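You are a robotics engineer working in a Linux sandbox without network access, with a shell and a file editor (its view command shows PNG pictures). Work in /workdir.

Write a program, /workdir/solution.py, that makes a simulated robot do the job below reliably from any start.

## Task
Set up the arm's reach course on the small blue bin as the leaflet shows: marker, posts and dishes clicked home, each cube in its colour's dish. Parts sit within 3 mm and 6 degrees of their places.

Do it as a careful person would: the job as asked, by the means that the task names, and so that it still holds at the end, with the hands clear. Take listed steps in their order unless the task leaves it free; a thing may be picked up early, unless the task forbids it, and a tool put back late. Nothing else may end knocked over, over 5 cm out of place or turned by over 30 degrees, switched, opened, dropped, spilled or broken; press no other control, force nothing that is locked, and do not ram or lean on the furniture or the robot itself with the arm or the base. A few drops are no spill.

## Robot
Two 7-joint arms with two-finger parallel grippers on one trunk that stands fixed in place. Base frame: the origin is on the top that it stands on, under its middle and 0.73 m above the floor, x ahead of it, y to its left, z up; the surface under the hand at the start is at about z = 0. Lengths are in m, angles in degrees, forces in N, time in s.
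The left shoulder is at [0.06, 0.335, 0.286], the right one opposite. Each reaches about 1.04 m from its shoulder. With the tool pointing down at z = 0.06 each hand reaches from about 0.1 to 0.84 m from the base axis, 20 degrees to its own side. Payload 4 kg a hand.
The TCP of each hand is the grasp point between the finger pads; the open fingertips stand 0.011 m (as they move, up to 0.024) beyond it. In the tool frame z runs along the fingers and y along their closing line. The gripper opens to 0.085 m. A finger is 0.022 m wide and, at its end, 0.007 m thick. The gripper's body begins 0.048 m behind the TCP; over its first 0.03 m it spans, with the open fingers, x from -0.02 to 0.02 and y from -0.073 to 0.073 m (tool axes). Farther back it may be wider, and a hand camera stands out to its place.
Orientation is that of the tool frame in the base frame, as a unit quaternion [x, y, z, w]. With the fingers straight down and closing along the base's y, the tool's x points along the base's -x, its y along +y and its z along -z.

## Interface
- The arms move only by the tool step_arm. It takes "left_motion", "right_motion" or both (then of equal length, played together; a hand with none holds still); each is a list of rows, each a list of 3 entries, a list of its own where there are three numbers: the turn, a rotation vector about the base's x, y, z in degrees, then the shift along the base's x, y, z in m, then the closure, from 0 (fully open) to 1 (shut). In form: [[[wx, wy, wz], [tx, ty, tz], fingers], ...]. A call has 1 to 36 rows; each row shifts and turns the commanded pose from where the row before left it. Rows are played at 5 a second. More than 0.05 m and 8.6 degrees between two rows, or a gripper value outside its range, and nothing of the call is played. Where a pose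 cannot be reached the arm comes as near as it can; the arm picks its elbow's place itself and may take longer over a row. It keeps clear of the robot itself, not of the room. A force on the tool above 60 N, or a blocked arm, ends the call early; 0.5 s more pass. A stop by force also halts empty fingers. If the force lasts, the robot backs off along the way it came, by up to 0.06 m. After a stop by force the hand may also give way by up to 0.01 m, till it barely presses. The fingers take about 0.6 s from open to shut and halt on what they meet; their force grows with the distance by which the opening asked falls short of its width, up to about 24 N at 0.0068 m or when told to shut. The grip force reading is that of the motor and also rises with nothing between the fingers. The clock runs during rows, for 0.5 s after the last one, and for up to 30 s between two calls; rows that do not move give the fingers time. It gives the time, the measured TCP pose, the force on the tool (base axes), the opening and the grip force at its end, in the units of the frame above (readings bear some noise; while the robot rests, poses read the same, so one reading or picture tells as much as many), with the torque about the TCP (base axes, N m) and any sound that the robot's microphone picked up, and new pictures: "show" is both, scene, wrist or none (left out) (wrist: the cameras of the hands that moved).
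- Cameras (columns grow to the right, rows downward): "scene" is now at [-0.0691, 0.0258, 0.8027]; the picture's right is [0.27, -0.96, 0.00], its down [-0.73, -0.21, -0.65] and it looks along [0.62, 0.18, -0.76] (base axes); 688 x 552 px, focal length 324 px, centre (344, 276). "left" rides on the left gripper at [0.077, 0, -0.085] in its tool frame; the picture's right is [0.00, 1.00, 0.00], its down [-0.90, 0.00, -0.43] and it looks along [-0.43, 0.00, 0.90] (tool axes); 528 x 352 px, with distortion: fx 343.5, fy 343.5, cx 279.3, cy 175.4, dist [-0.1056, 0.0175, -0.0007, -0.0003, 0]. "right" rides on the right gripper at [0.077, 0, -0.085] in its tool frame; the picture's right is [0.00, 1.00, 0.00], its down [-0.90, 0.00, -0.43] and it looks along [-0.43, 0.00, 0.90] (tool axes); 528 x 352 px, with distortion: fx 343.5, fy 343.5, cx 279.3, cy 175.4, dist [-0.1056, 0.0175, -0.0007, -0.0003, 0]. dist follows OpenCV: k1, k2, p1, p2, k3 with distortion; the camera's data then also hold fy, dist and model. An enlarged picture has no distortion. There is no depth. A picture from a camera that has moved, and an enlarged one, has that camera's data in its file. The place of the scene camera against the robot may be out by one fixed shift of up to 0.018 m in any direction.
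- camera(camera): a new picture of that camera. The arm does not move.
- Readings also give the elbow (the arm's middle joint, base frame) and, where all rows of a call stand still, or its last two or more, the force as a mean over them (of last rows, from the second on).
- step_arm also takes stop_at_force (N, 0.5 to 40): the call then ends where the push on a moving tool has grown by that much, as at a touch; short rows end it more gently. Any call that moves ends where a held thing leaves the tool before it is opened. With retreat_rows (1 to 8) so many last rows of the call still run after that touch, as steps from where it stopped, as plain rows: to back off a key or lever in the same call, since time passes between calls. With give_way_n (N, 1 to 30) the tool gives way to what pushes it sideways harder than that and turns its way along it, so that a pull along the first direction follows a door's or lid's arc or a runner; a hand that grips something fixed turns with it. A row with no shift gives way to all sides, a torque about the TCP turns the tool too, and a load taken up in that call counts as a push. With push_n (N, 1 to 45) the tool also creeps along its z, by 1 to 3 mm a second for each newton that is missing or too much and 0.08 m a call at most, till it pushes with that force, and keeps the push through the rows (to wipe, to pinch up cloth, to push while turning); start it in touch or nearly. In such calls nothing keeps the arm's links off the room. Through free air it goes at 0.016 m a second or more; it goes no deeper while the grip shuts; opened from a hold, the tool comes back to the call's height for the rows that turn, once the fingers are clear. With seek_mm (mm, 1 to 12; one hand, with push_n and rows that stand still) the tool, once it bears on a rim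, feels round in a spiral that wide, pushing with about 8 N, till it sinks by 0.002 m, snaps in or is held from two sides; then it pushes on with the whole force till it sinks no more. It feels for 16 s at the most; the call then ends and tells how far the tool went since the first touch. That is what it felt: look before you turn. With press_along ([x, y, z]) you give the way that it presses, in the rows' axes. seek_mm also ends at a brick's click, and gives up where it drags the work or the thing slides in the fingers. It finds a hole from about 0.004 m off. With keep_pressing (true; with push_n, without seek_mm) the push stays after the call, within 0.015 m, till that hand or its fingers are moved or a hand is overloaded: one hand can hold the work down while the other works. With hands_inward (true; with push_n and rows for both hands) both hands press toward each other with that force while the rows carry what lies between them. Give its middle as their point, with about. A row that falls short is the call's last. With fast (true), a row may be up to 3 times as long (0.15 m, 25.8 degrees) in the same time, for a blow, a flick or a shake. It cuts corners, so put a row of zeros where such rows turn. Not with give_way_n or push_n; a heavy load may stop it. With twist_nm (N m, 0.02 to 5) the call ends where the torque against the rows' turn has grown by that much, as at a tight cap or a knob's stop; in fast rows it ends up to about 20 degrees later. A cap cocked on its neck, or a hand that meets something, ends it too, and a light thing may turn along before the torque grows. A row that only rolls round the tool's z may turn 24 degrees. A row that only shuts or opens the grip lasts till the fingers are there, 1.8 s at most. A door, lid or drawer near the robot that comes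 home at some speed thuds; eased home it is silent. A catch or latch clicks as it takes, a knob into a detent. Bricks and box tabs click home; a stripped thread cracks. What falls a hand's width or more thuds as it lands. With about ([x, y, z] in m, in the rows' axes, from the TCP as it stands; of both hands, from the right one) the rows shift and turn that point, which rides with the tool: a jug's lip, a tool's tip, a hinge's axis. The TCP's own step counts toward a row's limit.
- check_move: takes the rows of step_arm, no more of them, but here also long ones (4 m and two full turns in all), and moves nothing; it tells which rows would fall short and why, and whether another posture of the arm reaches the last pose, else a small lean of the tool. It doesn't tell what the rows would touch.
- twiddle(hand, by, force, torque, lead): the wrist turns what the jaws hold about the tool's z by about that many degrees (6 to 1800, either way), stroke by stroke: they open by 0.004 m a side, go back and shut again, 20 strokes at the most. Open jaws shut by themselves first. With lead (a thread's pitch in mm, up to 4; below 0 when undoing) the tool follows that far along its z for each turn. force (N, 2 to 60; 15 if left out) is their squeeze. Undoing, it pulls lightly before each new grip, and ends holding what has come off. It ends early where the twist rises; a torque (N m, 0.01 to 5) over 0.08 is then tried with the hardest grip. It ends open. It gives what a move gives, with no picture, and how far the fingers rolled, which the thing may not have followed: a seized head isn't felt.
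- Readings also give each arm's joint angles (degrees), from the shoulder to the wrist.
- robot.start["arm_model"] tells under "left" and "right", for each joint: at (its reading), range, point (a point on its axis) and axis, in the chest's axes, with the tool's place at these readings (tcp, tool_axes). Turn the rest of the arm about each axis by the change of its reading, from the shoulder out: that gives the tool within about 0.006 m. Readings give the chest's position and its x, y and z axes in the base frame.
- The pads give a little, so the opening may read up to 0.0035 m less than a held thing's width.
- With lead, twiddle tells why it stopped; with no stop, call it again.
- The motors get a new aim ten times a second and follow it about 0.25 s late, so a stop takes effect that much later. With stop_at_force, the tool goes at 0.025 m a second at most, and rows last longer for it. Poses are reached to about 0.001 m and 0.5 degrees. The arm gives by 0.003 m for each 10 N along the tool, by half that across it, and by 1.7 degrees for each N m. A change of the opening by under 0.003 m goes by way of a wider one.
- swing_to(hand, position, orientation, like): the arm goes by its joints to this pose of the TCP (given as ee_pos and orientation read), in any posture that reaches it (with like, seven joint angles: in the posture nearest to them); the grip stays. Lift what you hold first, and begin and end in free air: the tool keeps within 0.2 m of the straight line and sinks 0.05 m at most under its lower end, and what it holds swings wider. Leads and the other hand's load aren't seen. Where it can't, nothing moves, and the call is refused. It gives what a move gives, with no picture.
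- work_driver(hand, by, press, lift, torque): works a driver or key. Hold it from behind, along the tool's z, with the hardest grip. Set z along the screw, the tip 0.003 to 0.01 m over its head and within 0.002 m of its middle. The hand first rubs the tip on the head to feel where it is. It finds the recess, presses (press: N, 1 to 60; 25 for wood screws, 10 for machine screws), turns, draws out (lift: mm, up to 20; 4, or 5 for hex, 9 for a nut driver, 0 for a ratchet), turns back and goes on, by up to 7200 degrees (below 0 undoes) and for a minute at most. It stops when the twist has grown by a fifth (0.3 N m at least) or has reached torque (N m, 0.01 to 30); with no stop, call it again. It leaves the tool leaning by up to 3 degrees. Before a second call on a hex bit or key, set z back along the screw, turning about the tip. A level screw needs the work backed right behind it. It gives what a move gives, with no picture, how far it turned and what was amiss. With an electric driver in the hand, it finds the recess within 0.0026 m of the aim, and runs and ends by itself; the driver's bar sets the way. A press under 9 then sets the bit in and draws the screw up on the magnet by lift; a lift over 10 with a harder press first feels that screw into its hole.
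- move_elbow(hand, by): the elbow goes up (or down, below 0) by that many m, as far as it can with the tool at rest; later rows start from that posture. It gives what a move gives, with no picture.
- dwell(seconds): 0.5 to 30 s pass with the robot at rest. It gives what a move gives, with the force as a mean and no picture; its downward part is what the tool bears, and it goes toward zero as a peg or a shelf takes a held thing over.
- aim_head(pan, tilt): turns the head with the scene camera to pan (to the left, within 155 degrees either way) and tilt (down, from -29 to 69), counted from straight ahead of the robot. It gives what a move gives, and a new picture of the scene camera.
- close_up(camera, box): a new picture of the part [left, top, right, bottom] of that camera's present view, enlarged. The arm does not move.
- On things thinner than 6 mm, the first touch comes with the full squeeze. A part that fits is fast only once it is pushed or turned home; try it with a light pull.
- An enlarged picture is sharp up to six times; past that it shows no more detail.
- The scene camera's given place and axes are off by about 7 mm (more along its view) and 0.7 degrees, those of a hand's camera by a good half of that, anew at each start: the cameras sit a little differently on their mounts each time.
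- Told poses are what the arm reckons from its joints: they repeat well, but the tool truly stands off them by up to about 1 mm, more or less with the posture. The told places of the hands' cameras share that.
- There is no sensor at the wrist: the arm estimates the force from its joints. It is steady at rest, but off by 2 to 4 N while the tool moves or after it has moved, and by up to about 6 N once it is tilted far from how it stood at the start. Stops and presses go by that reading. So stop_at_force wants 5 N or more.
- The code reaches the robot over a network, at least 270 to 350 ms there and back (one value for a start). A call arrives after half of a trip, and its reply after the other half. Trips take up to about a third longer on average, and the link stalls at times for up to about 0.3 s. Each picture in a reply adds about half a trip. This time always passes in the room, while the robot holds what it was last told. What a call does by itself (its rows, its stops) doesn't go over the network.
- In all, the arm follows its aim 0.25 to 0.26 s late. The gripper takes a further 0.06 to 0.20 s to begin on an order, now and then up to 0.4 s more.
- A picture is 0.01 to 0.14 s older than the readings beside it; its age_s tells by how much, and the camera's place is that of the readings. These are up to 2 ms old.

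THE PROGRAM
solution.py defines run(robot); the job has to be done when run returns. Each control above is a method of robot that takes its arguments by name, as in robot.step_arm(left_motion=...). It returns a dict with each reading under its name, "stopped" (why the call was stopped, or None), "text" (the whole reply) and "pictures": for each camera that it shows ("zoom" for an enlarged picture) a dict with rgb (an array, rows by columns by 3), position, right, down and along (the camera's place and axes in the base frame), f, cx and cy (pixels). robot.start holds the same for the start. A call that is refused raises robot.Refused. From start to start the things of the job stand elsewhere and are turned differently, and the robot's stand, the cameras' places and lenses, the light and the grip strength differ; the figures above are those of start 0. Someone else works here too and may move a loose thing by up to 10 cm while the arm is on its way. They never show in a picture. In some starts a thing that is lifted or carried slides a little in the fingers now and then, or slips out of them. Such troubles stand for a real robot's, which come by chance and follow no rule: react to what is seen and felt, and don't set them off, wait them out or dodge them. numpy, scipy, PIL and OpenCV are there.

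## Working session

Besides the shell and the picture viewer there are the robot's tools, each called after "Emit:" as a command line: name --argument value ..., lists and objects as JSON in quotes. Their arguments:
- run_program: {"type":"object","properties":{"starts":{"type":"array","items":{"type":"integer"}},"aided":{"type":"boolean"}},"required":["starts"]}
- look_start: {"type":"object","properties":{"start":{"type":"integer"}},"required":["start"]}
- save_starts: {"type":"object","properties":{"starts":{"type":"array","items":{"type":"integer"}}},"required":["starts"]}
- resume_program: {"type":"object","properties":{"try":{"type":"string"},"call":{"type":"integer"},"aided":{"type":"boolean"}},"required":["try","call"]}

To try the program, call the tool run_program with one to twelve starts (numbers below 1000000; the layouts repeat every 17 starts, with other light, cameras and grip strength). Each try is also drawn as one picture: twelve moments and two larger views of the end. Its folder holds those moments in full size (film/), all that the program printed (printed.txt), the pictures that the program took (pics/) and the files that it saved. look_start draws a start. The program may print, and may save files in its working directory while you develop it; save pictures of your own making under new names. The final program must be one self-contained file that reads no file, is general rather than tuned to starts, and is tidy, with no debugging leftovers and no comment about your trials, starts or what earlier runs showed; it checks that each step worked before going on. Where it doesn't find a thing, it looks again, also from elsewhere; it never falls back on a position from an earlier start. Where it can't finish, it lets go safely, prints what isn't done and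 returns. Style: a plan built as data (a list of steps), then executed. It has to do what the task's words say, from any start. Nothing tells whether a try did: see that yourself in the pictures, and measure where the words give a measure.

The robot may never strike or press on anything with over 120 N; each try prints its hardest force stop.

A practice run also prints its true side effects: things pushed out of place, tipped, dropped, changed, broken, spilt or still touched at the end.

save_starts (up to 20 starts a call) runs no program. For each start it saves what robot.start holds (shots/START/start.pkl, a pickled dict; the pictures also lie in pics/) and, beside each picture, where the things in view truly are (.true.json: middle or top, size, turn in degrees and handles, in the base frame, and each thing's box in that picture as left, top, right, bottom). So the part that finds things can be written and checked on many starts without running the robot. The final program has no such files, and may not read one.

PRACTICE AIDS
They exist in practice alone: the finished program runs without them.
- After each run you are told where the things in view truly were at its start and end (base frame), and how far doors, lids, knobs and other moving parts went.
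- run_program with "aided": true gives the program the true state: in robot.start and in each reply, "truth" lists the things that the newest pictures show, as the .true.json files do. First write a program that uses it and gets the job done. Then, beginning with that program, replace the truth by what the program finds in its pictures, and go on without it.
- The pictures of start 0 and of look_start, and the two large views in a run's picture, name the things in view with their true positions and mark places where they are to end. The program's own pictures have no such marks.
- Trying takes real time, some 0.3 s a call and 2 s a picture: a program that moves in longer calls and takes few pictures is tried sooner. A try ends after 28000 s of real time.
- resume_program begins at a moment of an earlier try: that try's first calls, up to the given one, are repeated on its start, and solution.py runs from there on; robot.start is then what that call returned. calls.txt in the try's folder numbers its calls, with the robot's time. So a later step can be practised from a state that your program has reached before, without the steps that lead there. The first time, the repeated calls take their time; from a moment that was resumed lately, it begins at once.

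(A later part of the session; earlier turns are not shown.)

```bash
cd /workdir; ls -la . src tools runs; cat src/10_head.py
```

```text
.:
total 48
drwxr-xr-x  9 agent agent 4096 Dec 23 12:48 .
drwxr-xr-x 22 root  root  4096 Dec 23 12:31 ..
drwxr-xr-x  2 agent agent 4096 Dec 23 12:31 pics
drwxr-xr-x 16 agent agent 4096 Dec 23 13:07 runs
drwxr-xr-x 19 agent agent 4096 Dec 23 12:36 shots
-rw-r--r--  1 agent agent 9564 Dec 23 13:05 solution.py
drwxr-xr-x  2 agent agent 4096 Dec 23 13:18 src
drwxr-xr-x  3 agent agent 4096 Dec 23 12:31 start0
drwxr-xr-x  2 agent agent 4096 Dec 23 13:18 tools
drwxr-xr-x  2 agent agent 4096 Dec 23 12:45 view

runs:
total 64
drwxr-xr-x 16 agent agent 4096 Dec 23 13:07 .
drwxr-xr-x  9 agent agent 4096 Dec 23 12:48 ..
drwxr-xr-x  3 agent agent 4096 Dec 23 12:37 002_start1
drwxr-xr-x  4 agent agent 4096 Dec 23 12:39 003_start0
drwxr-xr-x  4 agent agent 4096 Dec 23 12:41 004_start0
drwxr-xr-x  4 agent agent 4096 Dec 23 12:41 004_start13
drwxr-xr-x  4 agent agent 4096 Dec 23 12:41 004_start6
drwxr-xr-x  4 agent agent 4096 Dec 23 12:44 005_start14
drwxr-xr-x  4 agent agent 4096 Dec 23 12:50 006_start14
drwxr-xr-x  4 agent agent 4096 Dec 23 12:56 007_start0
drwxr-xr-x  4 agent agent 4096 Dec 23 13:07 008_start19
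drwxr-xr-x  4 agent agent 4096 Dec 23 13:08 008_start20
drwxr-xr-x  4 agent agent 4096 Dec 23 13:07 008_start21
drwxr-xr-x  4 agent agent 4096 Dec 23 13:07 008_start22
drwxr-xr-x  4 agent agent 4096 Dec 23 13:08 008_start24
drwxr-xr-x  4 agent agent 4096 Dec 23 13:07 008_start25

src:
total 44
drwxr-xr-x 2 agent agent  4096 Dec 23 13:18 .
drwxr-xr-x 9 agent agent  4096 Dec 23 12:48 ..
-rw-r--r-- 1 agent agent 12672 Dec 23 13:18 10_head.py
-rw-r--r-- 1 agent agent 20266 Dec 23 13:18 20_see.py

tools:
total 36
drwxr-xr-x 2 agent agent 4096 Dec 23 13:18 .
drwxr-xr-x 9 agent agent 4096 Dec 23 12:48 ..
-rw-r--r-- 1 agent agent 2015 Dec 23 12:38 base.py
-rw-r--r-- 1 agent agent  647 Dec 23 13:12 data.py
-rw-r--r-- 1 agent agent  701 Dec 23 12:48 exp.py
-rw-r--r-- 1 agent agent 1985 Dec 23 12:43 kin.py
-rw-r--r-- 1 agent agent  333 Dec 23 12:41 m.py
-rw-r--r-- 1 agent agent  687 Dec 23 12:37 mont.py
-rw-r--r-- 1 agent agent 1740 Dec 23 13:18 t_spot.py
"""Sets up the reach course on the small blue bin.

The job is a list of steps (build_plan) that Job carries out. Every part is found by fitting its shape
to the hand camera's pictures, and is checked after the grip, over its place and after the release.
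Poses are 4 x 4 matrices in the base frame; a part's own frame has its origin in the middle of its
lower end and z along its axis. Lengths are in m.
"""
import itertools
from collections import namedtuple

import cv2
import numpy as np
from scipy.optimize import least_squares
from scipy.sparse.csgraph import dijkstra
from scipy.spatial import Delaunay
from scipy.spatial.distance import cdist
from scipy.spatial.transform import Rotation

# The leaflet's course: (column, row) of each hole, counted from the plate's middle by a reader who has
# the yellow stripe nearest. Columns grow to the right, rows away from the stripe.
MARKER_HOLE = (1, -2)
POST_HOLES = {"yellow": (-1, -1), "green": (1, 0), "orange": (-1, 1), "pink": (0, 2)}

# The kit's measures.
PITCH = np.array([0.045, 0.046])
HOLES = np.array([[i * PITCH[0], j * PITCH[1], 0] for i in range(-1, 2) for j in range(-2, 3)])
PLATE_TOP, RIM_TOP, LID_FLOOR, HOLDER_TOP = 0.133, 0.128, 0.117, 0.018
BIN_HALF, PLATE_HALF, STRIPE_ROW = (0.111, 0.180), (0.066, 0.121), -0.111
PEG, PIN, DISH_FLOOR, CUBE = 0.012, 0.008, 0.017, 0.031
POST_BODY = {"yellow": 0.030, "green": 0.044, "orange": 0.058, "pink": 0.072}
LEAFLET_HALF, LEAFLET_DEPTH, LEAFLET_TOP, LEAFLET_LEAN = 0.21, 0.195, 0.268, np.radians(27)

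# Colours: hue and its tolerance (degrees), and the saturations at which a pixel begins to count,
# counts in full, and is too strong to count.
Colour = namedtuple("Colour", "hue tolerance faint full strong")
PLASTIC = {"yellow": Colour(50, 15, 0.25, 0.50, 2), "green": Colour(135, 32, 0.18, 0.38, 2),
           "orange": Colour(23, 14, 0.42, 0.60, 2), "pink": Colour(325, 30, 0.15, 0.32, 2)}
PAPER = {"yellow": Colour(55, 20, 0.10, 0.24, 0.68), "green": Colour(130, 40, 0.06, 0.15, 0.52),
         "orange": Colour(25, 16, 0.12, 0.26, 0.68), "pink": Colour(330, 32, 0.08, 0.20, 2)}
WOOD, BLUE, WHITE = Colour(30, 16, 0.12, 0.24, 0.58), Colour(203, 20, 0.35, 0.55, 2), None

# The hand, in the tool frame.
FULL_OPENING, FINGER_HALF = 0.0853, 0.011
CAMERA_PLACE = np.array([0.077, 0, -0.085])
CAMERA_AXES = np.array([[0, 1, 0], [-0.9025, 0, -0.4307], [-0.4307, 0, 0.9025]]).T
TOOL_DOWN = np.diag([-1.0, 1.0, -1.0])
UP = np.array([0.0, 0.0, 1.0])


class Setback(Exception):
    """An attempt that did not work out and may be tried again."""


# ---------------------------------------------------------------- geometry

def unit(vector):
    vector = np.asarray(vector, float)
    return vector / np.maximum(np.linalg.norm(vector, axis=-1, keepdims=True), 1e-12)


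def wrap(angle):
    return (angle + np.pi) % (2 * np.pi) - np.pi


def ramp(value, low, high):
    return np.clip((value - low) / (high - low), 0, 1)


def make_pose(rotation=np.eye(3), place=(0, 0, 0)):
    rotation, place = np.asarray(rotation, float), np.asarray(place, float)
    pose = np.zeros(np.broadcast_shapes(rotation.shape[:-2], place.shape[:-1]) + (4, 4))
    pose[..., :3, :3], pose[..., :3, 3], pose[..., 3, 3] = rotation, place, 1
    return pose


def turn(axis, angle):
    """Rotation matrices about 'x', 'y' or 'z' for angles (radians) of any shape."""
    angle = np.asarray(angle, float)
    vectors = angle.reshape(-1, 1) * np.eye(3)["xyz".index(axis)]
    return Rotation.from_rotvec(vectors).as_matrix().reshape(angle.shape + (3, 3))


def level_pose(x, y, z, yaw):
    return make_pose(turn("z", yaw), np.stack(np.broadcast_arrays(x, y, z), -1))


def yaw_of(pose):
    return np.arctan2(pose[..., 1, 0], pose[..., 0, 0])


def tilt_of(pose):
    return np.degrees(np.arccos(np.clip(pose[..., 2, 2], -1, 1)))


def shifted(pose, by):
    return make_pose(pose[..., :3, :3], pose[..., :3, 3] + by)


def to_world(pose, points):
    """Points of a frame in the base frame; several poses give one set of points each."""
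    place = pose[..., :3, 3] if pose.ndim == 2 else pose[..., None, :3, 3]
    return np.asarray(points) @ pose[..., :3, :3].swapaxes(-1, -2) + place


def to_local(pose, points):
    return (np.asarray(points) - pose[:3, 3]) @ pose[:3, :3]


class Round:
    """Cylinders (bottom, top, radius) on one axis. The second is the body, with rings drawn on its top."""

    def __init__(self, *cylinders, rings=()):
        self.cylinders, self.rings = cylinders, rings
        self.low, self.high, self.radius = cylinders[1]
        self.middle = np.array([0, 0, (self.low + self.high) / 2])
        self.height = cylinders[-1][1]
        self.spins = np.radians(np.arange(0, 360, 15))

    def distance(self, points):
        radial = np.hypot(points[..., 0], points[..., 1])
        return np.minimum.reduce([np.maximum(radial - radius, np.abs(points[..., 2] - (low + high) / 2)
                                             - (high - low) / 2) for low, high, radius in self.cylinders])

    def edges(self, eye):
        """Points on the edges as seen from eye, the edges' directions, and which belong to the body."""
        found = []
        circles = [(z, radius, index == 1) for index, (low, high, radius) in enumerate(self.cylinders)
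                   for z in (low, high) if index == 1 or z in (0, self.height)]
        for z, radius, body in circles + [(self.high, radius, True) for radius in self.rings]:
            for angle in np.linspace(0, 2 * np.pi, int(10 + 1300 * radius), endpoint=False):
                cos, sin = np.cos(angle), np.sin(angle)
                found.append((radius * cos, radius * sin, z, -sin, cos, 0, body))
        for index, (low, high, radius) in enumerate(self.cylinders):
            if np.hypot(*eye[:2]) > radius:
                half = np.arccos(radius / np.hypot(*eye[:2]))
                for angle in np.arctan2(eye[1], eye[0]) + np.array([-half, half]):
                    found += [(radius * np.cos(angle), radius * np.sin(angle), z, 0, 0, 1, index == 1)
                              for z in np.arange(low + 0.0015, high - 0.001, 0.0025)]
        found = np.array(found)
        return found[:, :3], found[:, 3:6], found[:, 6] > 0


class Block:
    """A box that stands on its origin."""

    def __init__(self, half_x, half_y, height):
        self.half = np.array([half_x, half_y, height / 2])
        self.low, self.high, self.radius, self.height = 0.0, height, half_x, height
        self.middle = np.array([0, 0, height / 2])
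        self.spins = np.radians(np.arange(0, 360, 90))

    def distance(self, points):
        x, y, z = (np.abs(points[..., k] - self.middle[k]) - self.half[k] for k in range(3))
        return np.maximum(np.maximum(x, y), z)

    def edges(self, eye):
        points, directions = [], []
        for axis in range(3):
            for signs in itertools.product((-1, 1), repeat=2):
                for along in np.linspace(-0.75, 0.75, int(5 + 120 * self.half[axis])):
                    points.append(np.insert(np.array(signs, float), axis, along) * self.half + self.middle)
                    directions.append(np.eye(3)[axis])
        return np.array(points), np.array(directions), np.ones(len(points), bool)


class Easel:
    """The leaflet on its stand: x along its lower edge, y from that edge to the back."""

    @staticmethod
    def distance(points):
        x, y, z = np.moveaxis(points, -1, 0)
        face = z * np.sin(LEAFLET_LEAN) - y * np.cos(LEAFLET_LEAN)
        return np.maximum.reduce([face, np.abs(x) - LEAFLET_HALF, y - LEAFLET_DEPTH, z - LEAFLET_TOP])

    @staticmethod
    def on_sheet(spots):
        across, up = np.moveaxis(np.asarray(spots, float), -1, 0)
        return np.stack([across, up * np.sin(LEAFLET_LEAN), up * np.cos(LEAFLET_LEAN)], -1)


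class Part:
    """A thing on the table. A part of the course also knows what carries it, and where."""

    def __init__(self, name, kind, shape, colour, base=None, seat=(0, 0, 0)):
        self.name, self.kind, self.shape, self.colour = name, kind, shape, colour
        self.base, self.seat = base, np.array(seat, float)
        self.pose = None
        self.score = 0.0
        self.home = False
        self.disturbed = False

    @property
    def middle(self):
        return to_world(self.pose, self.shape.middle)

    @property
    def pegged(self):
        return self.kind in ("marker", "post")


def build_kit():
    """The course's parts by name, in the order of the leaflet's steps, the low ones first."""
    peg = (0, PEG, 0.005)
    marker = Round(peg, (PEG, 0.030, 0.016), rings=(0.0112, 0.0051))
    dish = Round((0, 0.014, 0.011), (0.014, 0.024, 0.0265), rings=(0.0235,))
    cube = Block(CUBE / 2, CUBE / 2, CUBE)
    posts, dishes, cubes = [], [], []
    for colour, hole in POST_HOLES.items():
        top = PEG + POST_BODY[colour]
        post = Round(peg, (PEG, top, 0.0075), (top, top + PIN, 0.004))
        posts.append(Part(f"{colour} post", "post", post, PLASTIC[colour], None, (*PITCH * hole, -PEG)))
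        dishes.append(Part(f"{colour} dish", "dish", dish, PLASTIC[colour], posts[-1], (0, 0, top)))
        cubes.append(Part(f"{colour} cube", "cube", cube, PAPER[colour], dishes[-1], (0, 0, DISH_FLOOR)))
    first = Part("start marker", "marker", marker, WHITE, None, (*PITCH * MARKER_HOLE, -PEG))
    return {part.name: part for part in [first] + posts + dishes + cubes}


# Margin is the least gap that the hand keeps; the fingertips may come that near a floor without cost.
Obstacle = namedtuple("Obstacle", "shape pose margin floor")


class World:
    """What is known of the room."""

    def __init__(self, parts):
        self.parts = parts
        self.plate = None
        self.leaflet = None
        self.holder = Part("post holder", "holder", Block(0.024, 0.140, HOLDER_TOP), WOOD)
        self.table_spots = []

    def move_plate(self, pose):
        """Takes a new pose of the plate; what sits on it goes along."""
        for part in self.parts.values():
            if part.home:
                part.pose = pose @ np.linalg.inv(self.plate) @ part.pose
        self.plate = pose

    def goal(self, part):
        base = self.plate if part.base is None else part.base.pose
        return make_pose(self.plate[:3, :3], to_world(base, part.seat))

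    def obstacles(self, without=None):
        found = [Obstacle(Block(0.09, 0.05, 0.30), make_pose(place=(-0.02, 0, 0)), 0.010, False),
                 Obstacle(Block(0.04, 0.04, 0.90), make_pose(place=(-0.06, 0, 0)), 0.015, False)]
        if self.leaflet is not None:
            found.append(Obstacle(Easel, self.leaflet, 0.010, False))
        if self.plate is not None:
            foot = shifted(self.plate, -UP * self.plate[2, 3])
            found.append(Obstacle(Block(*PLATE_HALF, PLATE_TOP), foot, 0.001, True))
            found.append(Obstacle(Block(*BIN_HALF, LID_FLOOR), foot, 0.001, True))
            for axis, sign in itertools.product(range(2), (-1, 1)):
                half, place = list(BIN_HALF), np.zeros(3)
                half[axis], place[axis] = 0.009, sign * (BIN_HALF[axis] - 0.009)
                found.append(Obstacle(Block(*half, RIM_TOP), foot @ make_pose(place=place), 0.003, False))
        for part in [self.holder, *self.parts.values()]:
            if part.pose is not None and part is not without:
                carries = part is self.holder or (without is not None and part is without.base and part.home)
                found.append(Obstacle(part.shape, part.pose, 0.001 if carries else 0.003, carries))
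        return found

    def floor(self, points):
        """The height of what lies under the points."""
        points = np.asarray(points, float)
        height = np.zeros(points.shape[:-1])
        tiers = [(self.holder.pose, self.holder.shape.half[:2], HOLDER_TOP),
                 (self.plate, BIN_HALF, LID_FLOOR), (self.plate, PLATE_HALF, PLATE_TOP)]
        for pose, half, top in tiers:
            if pose is not None:
                height = np.where((np.abs(to_local(pose, points)[..., :2]) < half).all(-1), top, height)
        return height


def gap(obstacles, points):
    return np.minimum.reduce([item.shape.distance(to_local(item.pose, points)) for item in obstacles])


def hidden(obstacles, points, eye, depth=0.001):
    """Whether an obstacle stands between each of the points and the eye."""
    steps = np.concatenate([np.arange(0.0005, 0.03, 0.004), np.arange(0.03, 0.35, 0.012)])
    steps = np.minimum(steps, np.linalg.norm(eye - points, axis=-1)[..., None])
    lines = points[..., None, :] + steps[..., None] * unit(eye - points)[..., None, :]
    return (gap(obstacles, lines) < -depth).any(-1)
```

```bash
cd /workdir; cat src/20_see.py
```

```text
# ---------------------------------------------------------------- seeing

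def sample(image, pixels):
    """The image's values at pixel places of any shape."""
    flat = np.float32(pixels).reshape(-1, 2)
    padded = np.resize(flat, (-(-len(flat) // 1024), 1024, 2))
    values = cv2.remap(image, padded, None, cv2.INTER_LINEAR, borderMode=cv2.BORDER_REPLICATE)
    return values.reshape((-1,) + image.shape[2:])[:len(flat)].reshape(pixels.shape[:-1] + image.shape[2:])


def blur(image, sigma):
    """Gaussian blur; a wide one is done at a smaller size."""
    if sigma < 8:
        return cv2.GaussianBlur(image, (0, 0), sigma)
    small = cv2.resize(image, None, fx=3 / sigma, fy=3 / sigma, interpolation=cv2.INTER_AREA)
    return cv2.resize(cv2.GaussianBlur(small, (0, 0), 3), image.shape[1::-1], interpolation=cv2.INTER_LINEAR)


def peaks(image, apart, least, most):
    """The (column, row) of the highest local maxima, the highest first."""
    size = int(apart) * 2 + 1
    rows, columns = np.nonzero((image >= cv2.dilate(image, np.ones((size, size)))) & (image > least))
    found = []
    for k in np.argsort(-image[rows, columns])[:50 * most]:
        if all(np.hypot(columns[k] - column, rows[k] - row) > apart for column, row in found):
            found.append((columns[k], rows[k]))
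    return np.array(found[:most], int).reshape(-1, 2)


def grey_balance(rgb):
    """The colour cast, from the nearly grey pixels."""
    pixels = rgb[::3, ::3].reshape(-1, 3) + 4.0
    top = pixels.max(1)
    grey = pixels[(pixels.min(1) > 0.72 * top) & (top > 55) & (top < 245)]
    return np.median(grey / grey.mean(1, keepdims=True), 0) if len(grey) > 200 else np.ones(3)


class View:
    """A picture and its camera. Mount is the camera's true offset (shift, turn) from its told pose."""

    def __init__(self, picture, mount=np.zeros(6), cast=None):
        self.cast = grey_balance(picture["rgb"]) if cast is None else cast
        self.rgb = np.float32((picture["rgb"] + 4.0) / self.cast)
        self.size = np.array(self.rgb.shape[1::-1])
        self.focal = picture["f"]
        self.centre = np.array([picture["cx"], picture["cy"]])
        self.lens = np.array(picture.get("dist", np.zeros(5)), float)
        self.told = make_pose(np.stack([picture[k] for k in ("right", "down", "along")], 1), picture["position"])
        self.hsv = cv2.cvtColor(blur(self.rgb, 0.7), cv2.COLOR_RGB2HSV)
        self.set_mount(mount)

    def set_mount(self, mount):
        self.camera = self.told @ make_pose(Rotation.from_rotvec(mount[3:]).as_matrix(), mount[:3])
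        self.eye = self.camera[:3, 3]

    def project(self, points):
        x, y, depth = np.moveaxis(to_local(self.camera, points), -1, 0)
        depth = np.maximum(depth, 1e-3)
        x, y = x / depth, y / depth
        k1, k2, p1, p2 = self.lens[:4]
        square = np.minimum(x * x + y * y, 2.5)
        radial = 1 + square * (k1 + k2 * square)
        return np.stack([x * radial + 2 * p1 * x * y + p2 * (square + 2 * x * x),
                         y * radial + 2 * p2 * x * y + p1 * (square + 2 * y * y)], -1) * self.focal + self.centre

    def on_level(self, pixels, height):
        """Where the pixels' rays meet a level plane."""
        flat = (np.reshape(pixels, (-1, 1, 2)) - self.centre) / self.focal
        flat = cv2.undistortPoints(flat, np.eye(3), self.lens)[:, 0]
        rays = np.column_stack([flat, np.ones(len(flat))]) @ self.camera[:3, :3].T
        points = self.eye + rays * ((height - self.eye[2]) / np.minimum(rays[:, 2], -1e-3))[:, None]
        return points.reshape(np.shape(pixels)[:-1] + (3,))

    def shows(self, pixels, border=2):
        return ((pixels >= border) & (pixels <= self.size - 1 - border)).all(-1)

    def scale(self, point):
        """Pixels for each m at a point."""
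        return self.focal / max(to_local(self.camera, point)[2], 0.05)

    def likeness(self, colour, scale):
        """How much each pixel looks like the colour, from 0 to 1. White is what outshines its surroundings."""
        hue, saturation, value = np.moveaxis(self.hsv, -1, 0)
        if colour is WHITE:
            light = np.log(value)
            return ramp(light - blur(light, 0.025 * scale), 0.02, 0.30) * ramp(saturation, 0.38, 0.25)
        off = (hue - colour.hue + 180) % 360 - 180
        return (ramp(np.abs(off), 1.5 * colour.tolerance, 0.6 * colour.tolerance) * ramp(value, 14, 26)
                * ramp(saturation, colour.faint, colour.full) * ramp(saturation, colour.strong + 0.1, colour.strong))


def find_rings(view, around, half):
    """The middles of the plate's ringed holes within half (x, y) of a level pose, as pixels of the view."""
    step = max(0.0003, 0.6 / view.scale(around[:3, 3]))
    x, y = np.meshgrid(*(np.arange(-h, h, step) for h in half))
    pixels = view.project(to_world(around, np.stack([x, y, 0 * x], -1)))
    flat = sample(np.ascontiguousarray(view.rgb.min(2)), pixels)
    reach = int(0.0105 / step)
    radius = np.hypot(*np.mgrid[-reach:reach + 1, -reach:reach + 1]) * step
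    ring = np.float32(ramp(radius, 0.0050, 0.0060) - 0.7 * ramp(radius, 0.0075, 0.0085))
    match = cv2.matchTemplate(flat, ring, cv2.TM_CCOEFF_NORMED)
    whole = cv2.erode(np.uint8(view.shows(pixels)), np.uint8(radius < 0.009))[reach:-reach, reach:-reach]
    found = []
    for column, row in peaks(match * whole, 0.015 / step, 0.68, 25):
        patch = match[max(row - 1, 0):row + 2, max(column - 1, 0):column + 2]
        if patch.shape == (3, 3):
            fine = [(line[0] - line[2]) / min(2 * (line[0] - 2 * line[1] + line[2]), -1e-9)
                    for line in (patch[1], patch[:, 1])]
            found.append([*((np.array([column, row]) + np.clip(fine, -1, 1) + reach) * step - half), 0])
    return view.project(to_world(around, np.reshape(found, (-1, 3))))


def find_plate(view, near):
    """The plate's pose from its holes and its stripe, or None."""
    pixels = find_rings(view, level_pose(*near[:2], PLATE_TOP, 0), np.array([0.24, 0.24]))
    if len(pixels) < 7:
        return None
    rings = view.on_level(pixels, PLATE_TOP)
    yellow = view.likeness(PLASTIC["yellow"], 1)
    stripe = np.array([[x, STRIPE_ROW, 0] for x in np.linspace(-0.05, 0.05, 9)])
    best, best_score = None, 0
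    for ring, hole in itertools.product(rings[:8], HOLES):
        rotations = turn("z", np.radians(np.arange(0, 360, 2)))
        poses = make_pose(rotations, ring - rotations @ hole)
        misses = np.linalg.norm(to_world(poses, HOLES)[:, :, None] - rings, axis=-1).min(2)
        holes = ramp(misses, 0.012, 0.002).sum(1)
        striped = sample(yellow, view.project(to_world(poses, stripe))).mean(1)
        scores = np.where((holes > 6) & (striped > 0.25), holes + 3 * striped, 0)
        if scores.max() > best_score:
            best, best_score = poses[scores.argmax()], scores.max()
    return best


def match_holes(view, plate):
    """The holes (plate frame) that the view shows and their pixels, given the plate's pose within 2 cm."""
    pixels = find_rings(view, plate, np.array([0.080, 0.127]))
    if not len(pixels):
        return HOLES[:0], pixels
    rings = to_local(plate, view.on_level(pixels, plate[2, 3]))
    holes = HOLES[cdist(rings, HOLES).argmin(1)]
    offsets = rings - holes
    agree = np.linalg.norm(offsets - np.median(offsets, 0), axis=1) < 0.006
    return holes[agree], pixels[agree]


def adjust(sightings, plate, mount=None):
    """Fits the plate's pose to (view, holes, pixels) sightings; with a mount given, that as well."""
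    def misfit(values):
        pose = level_pose(*values[:4])
        errors = [[(values[2] - PLATE_TOP) / 0.001, (values[3] - yaw_of(plate)) / 0.05]]
        if mount is not None:
            errors.append(values[4:] / np.repeat([0.01, 0.02], 3))
        for view, holes, pixels in sightings:
            if mount is not None:
                view.set_mount(values[4:])
            errors.append((view.project(to_world(pose, holes)) - pixels).ravel() / 0.4)
        return np.concatenate(errors)

    start = np.concatenate([plate[:3, 3], [yaw_of(plate)], [] if mount is None else mount])
    values = least_squares(misfit, start, loss="soft_l1", x_scale=0.001).x
    return level_pose(*values[:4]), values[4:], 0.4 * np.median(np.abs(misfit(values)))


def find_leaflet(view):
    """The leaflet's pose and a score, from its three black drawings of the plate."""
    drawings = [(-0.133, 0.194, -0.21), (0.001, 0.062, -0.21), (0.136, 0.067, 0.0)]
    inner = [(x, y, 0) for x in (-0.018, 0, 0.018) for y in (-0.024, -0.008, 0.012, 0.032)]
    outer = [(x, y, 0) for x in (-0.041, 0.041) for y in (-0.034, -0.012, 0.010, 0.034)]
    dark, bright = (Easel.on_sheet([to_world(level_pose(x, y, 0, lean), spots)[:, :2] for x, y, lean in drawings])
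                    for spots in (inner, outer))
    light = np.log(view.rgb.mean(2))
    smooth = blur(light, 1.5)

    def score(values):
        poses = level_pose(values[:, 0], values[:, 1], 0, values[:, 2])
        total = 0
        for inside, outside in zip(dark, bright):
            pixels = view.project(to_world(poses, np.concatenate([inside, outside])))
            shade = sample(smooth, pixels)
            low, high = shade[:, :len(inside)], shade[:, len(inside):]
            contrast = high.mean(1) - low.mean(1) - high.std(1) - 0.5 * low.std(1)
            total = total + np.clip(contrast, 0, 0.9) * view.shows(pixels).all(1)
        return total * (((view.eye - poses[:, :3, 3]) * poses[:, :3, 1]).sum(1) < 0)

    size = 0.022 * view.focal / 0.5
    yaws = np.radians(np.arange(0, 360, 4))
    guesses = [np.zeros((1, 3))]
    for pixel in peaks(blur(light, 2 * size) - blur(light, 0.6 * size), size, 0.08, 25):
        for middle in dark.mean(1):
            places = view.on_level(pixel, middle[2]) - turn("z", yaws) @ middle
            guesses.append(np.column_stack([places[:, :2], yaws]))
    guesses = np.concatenate(guesses)
    random = np.random.default_rng(0)
    for spread in (0.012, 0.008, 0.005, 0.003, 0.002):
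        kept = guesses[np.argsort(-score(guesses))[:25]]
        guesses = np.concatenate([kept] + [kept + random.normal(0, spread, kept.shape) * (1, 1, 6) for _ in range(60)])
    scores = score(guesses)
    x, y, yaw = guesses[scores.argmax()]
    return level_pose(x, y, 0, yaw), scores.max()


Sighting = namedtuple("Sighting", "pose score")
Outline = namedtuple("Outline", "points normals rim")


class Fitter:
    """Fits a part's shape to a view: by its colour's outline first, then by the edges."""

    # Brightness and two colour differences, the latter weighted up since shadows have none.
    CHANNELS = np.float32([[0.33, 0.34, 0.33], [1.2, -1.2, 0], [0.6, 0.6, -1.2]])

    def __init__(self, view, part, near, obstacles=()):
        self.view, self.part, self.obstacles = view, part, obstacles
        self.scale = view.scale(near)
        self.like = np.float32(view.likeness(part.colour, self.scale))
        self.channels = blur(view.rgb @ self.CHANNELS.T, 0.7)
        self.random = np.random.default_rng(0)

    def outline(self, pose):
        """The visible edge points, their normals in the picture, and which lie on the body's rim."""
        shape, view = self.part.shape, self.view
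        eye = to_local(pose, view.eye)
        points, directions, body = shape.edges(eye)
        pixels = view.project(to_world(pose, points))
        along = unit(view.project(to_world(pose, points + 1e-4 * directions)) - pixels)
        normals = along[:, ::-1] * (1, -1)
        normals *= np.where(((pixels - pixels[body].mean(0)) * normals).sum(1) < 0, -1, 1)[:, None]
        beyond = (normals @ pixels[body].T).max(1) - (normals * pixels).sum(1)
        seen = ~hidden([Obstacle(shape, np.eye(4), 0, False)], points, eye, 0.0001) & view.shows(pixels)
        return Outline(points[seen], normals[seen], (body & (beyond < 0.0004 * self.scale))[seen])

    def uncovered(self, pose):
        outline = self.outline(pose)
        if not self.obstacles or not len(outline.points):
            return outline
        clear = ~hidden(self.obstacles, to_world(pose, outline.points), self.view.eye, 0.0015)
        return Outline(*(values[clear] for values in outline))

    def contrast(self, pixels, normals, step):
        ahead, behind = (sample(self.channels, pixels + sign * step * normals) for sign in (1, -1))
        return np.linalg.norm(ahead - behind, axis=-1) / (ahead[..., 0] + behind[..., 0] + 30) * 2

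    def colour_step(self, pixels, outline, step):
        """The mean likeness just inside the body's rim, and just outside it."""
        pixels, normals = pixels[..., outline.rim, :], outline.normals[outline.rim]
        inward = min(step, 0.6 * self.part.shape.radius * self.scale)
        return [sample(self.like, pixels + np.multiply.outer(np.array([0.4, 1.0]) * far, normals).reshape(
            (2,) + (1,) * (pixels.ndim - 2) + normals.shape)).mean((0, -1)) for far in (-inward, step)]

    def fit(self, start, spread, axes=np.eye(3), pivot=None, give_up=0.2):
        """The best pose near start. Spread is how far it may be off: shifts (m), then turns (degrees)."""
        pivot = self.part.shape.middle if pivot is None else pivot
        spread = np.array(spread) * np.repeat([1, np.pi / 180], 3)
        basis = np.diag(spread)[spread > 0]

        def posed(values):
            change = np.atleast_2d(values) @ basis
            rotations = Rotation.from_rotvec(change[:, 3:] @ axes.T).as_matrix() @ start[:3, :3]
            return make_pose(rotations, to_world(start, pivot) + change[:, :3] @ axes.T - rotations @ pivot)

        values, scatter = np.zeros(len(basis)), np.eye(len(basis))
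        for step, edge_weight in ((0.006, 0), (0.004, 0), (0.0025, 0.5), (0.0015, 1), (0.001, 1), (0.0006, 1)):
            outline = (self.outline if step > 0.003 else self.uncovered)(posed(values)[0])
            if outline.rim.sum() < 8:
                return Sighting(start, 0.0)
            trials = self.random.multivariate_normal(values, scatter, 70 * len(basis))
            pixels = self.view.project(to_world(posed(trials), outline.points))
            inside, outside = self.colour_step(pixels, outline, max(step, 0.0012) * self.scale + 1)
            scores = inside - outside
            if edge_weight:
                contrast = self.contrast(pixels, outline.normals, max(0.6 * step * self.scale, 1))
                scores = scores + edge_weight * (contrast / (contrast + 0.15)).mean(1)
            if step == 0.004 and scores.max() < give_up:
                return Sighting(start, 0.0)
            best = trials[np.argsort(0.003 * (trials ** 2).sum(1) - scores)[:7 * len(basis)]]
            values, scatter = best.mean(0), 1.3 * np.cov(best.T) + 0.08 * scatter

        for reach in (0.0010, 0.0007, 0.0005):
            outline = self.uncovered(posed(values)[0])
            if outline.rim.sum() < 8:
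                return Sighting(start, 0.0)
            pixels = self.view.project(to_world(posed(np.vstack([values, values + 1e-3 * np.eye(len(basis))])),
                                                outline.points))
            slopes = ((pixels[1:] - pixels[0]) * outline.normals).sum(-1).T / 1e-3
            offsets, strength = self.nearest_edges(pixels[0], outline.normals, reach * self.scale + 1.5)
            noise = 0.0002 * self.scale + 0.3
            change = np.zeros(len(basis))
            for _ in range(5):
                weights = strength / (1 + ((offsets - slopes @ change) / noise) ** 2) / (2 * noise ** 2)
                change = np.linalg.solve(slopes.T * weights @ slopes + np.eye(len(basis)),
                                         slopes.T * weights @ offsets - values)
            values = values + change
        tolerance = (0.0009 if self.part.kind in ("cube", "holder") else 0.0004) * self.scale + 0.6
        support = np.mean(strength * (np.abs(offsets - slopes @ change) < tolerance))
        inside, outside = self.colour_step(pixels[0], outline, 0.002 * self.scale + 1.5)
        colour = np.clip(inside - 0.6 * outside, 0, 1)
        share = len(outline.points) / max(len(self.outline(posed(values)[0]).points), 1)
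        whole = self.view.shows(self.view.project(to_world(posed(values)[0], self.part.shape.edges(UP)[0]))).mean()
        return Sighting(posed(values)[0], support * np.sqrt(colour) * ramp(share * whole, 0.2, 0.7))

    def nearest_edges(self, pixels, normals, reach):
        """For each pixel the offset of the clearest edge along its normal, and how clear that is (0 to 1)."""
        steps = np.linspace(-reach, reach, 21)
        probes = pixels[:, None] + steps[:, None] * normals[:, None]
        ahead, behind = (sample(self.channels, probes + sign * normals[:, None]) for sign in (1, -1))
        profile = np.linalg.norm(ahead - behind, axis=-1)
        before, middle, after = profile[:, :-2], profile[:, 1:-1], profile[:, 2:]
        crest = np.sqrt(middle) * (middle >= before) * (middle >= after) * (1 - 0.5 * (steps[1:-1] / reach) ** 2)
        pick = np.arange(len(pixels)), crest.argmax(1)
        fine = (before - after)[pick] / np.minimum(2 * (before - 2 * middle + after)[pick], -1e-6)
        contrast = 2 * middle[pick] / ((ahead + behind)[:, 1:-1, 0][pick] + 30)
        offsets = steps[1:-1][pick[1]] + np.clip(fine, -0.5, 0.5) * (steps[1] - steps[0])
        return offsets, ramp(contrast, 0.03, 0.10) * (crest[pick] > 0)


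def resting_poses(part, odd):
    """How a part may rest: (orientation, height of its middle over the floor). Odd ones are not upright."""
    shape = part.shape
    if part.kind == "holder":
        return [] if odd else [(turn("z", yaw), shape.middle[2]) for yaw in np.radians(np.arange(0, 180, 15))]
    if part.kind == "cube":
        return [] if odd else [(turn("z", yaw), shape.middle[2]) for yaw in np.radians([0, 30, 60])]
    if not odd:
        return [(np.eye(3), shape.middle[2])]
    tilt = np.radians(40 if part.kind == "dish" else 90)
    ways = [turn("z", yaw) @ turn("y", tilt) for yaw in np.radians(np.arange(0, 360, 45))]
    ways += [] if part.kind == "post" else [turn("y", np.pi)]
    return [(way, middle_height(shape, way)) for way in ways]


def middle_height(shape, rotation):
    """How high a shape's middle is when it touches the floor in this orientation."""
    return -((shape.edges(UP)[0] - shape.middle) @ rotation[2]).min()


def spot(view, world, part, most=3, obstacles=None):
    """The best sighting of a loose part anywhere in a view."""
    shape = part.shape
    obstacles = world.obstacles(without=part) if obstacles is None else obstacles
    fitter = Fitter(view, part, view.on_level(view.size / 2, 0.03), obstacles)
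    size = min(shape.radius, 0.02) * fitter.scale
    blobs = blur(fitter.like, 0.6 * size) - 0.7 * blur(fitter.like, 2.0 * size)
    starts = {False: [], True: []}
    for pixel in peaks(blobs, 1.5 * size, 0.12, 14):
        here = {False: [], True: []}
        for odd, floor in itertools.product(here, (0, HOLDER_TOP, LID_FLOOR, PLATE_TOP)):
            sunk = PEG * (part.pegged and not odd and floor in (HOLDER_TOP, PLATE_TOP))
            for rotation, height in resting_poses(part, odd):
                middle = view.on_level(pixel, floor + height - sunk)
                if world.floor(middle) == floor or (part is world.holder and floor == 0):
                    here[odd].append(make_pose(rotation, middle - rotation @ shape.middle))
        for odd, poses in here.items():
            middles = np.reshape([to_world(pose, shape.middle) for pose in poses], (-1, 3))
            free = ~hidden(obstacles, middles, view.eye) & (np.linalg.norm(middles - world.plate[:3, 3], axis=1) < 0.6)
            if free.any():
                starts[odd].append(list(itertools.compress(poses, free)))
    best = Sighting(None, 0.0)
    for odd, groups in starts.items():
        for start in itertools.chain(*groups[:most]):
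            along = 0.04 if part is world.holder else 0.005
            turns = 20 * (odd or isinstance(shape, Block)) if part is not world.holder else 8
            seen = fitter.fit(start, (0.005, along, 0, 0, 0, turns), axes=turn("z", yaw_of(start)))
            best = max(best, seen, key=lambda sighting: sighting.score)
        if best.score > 0.7:
            break
    return best
```

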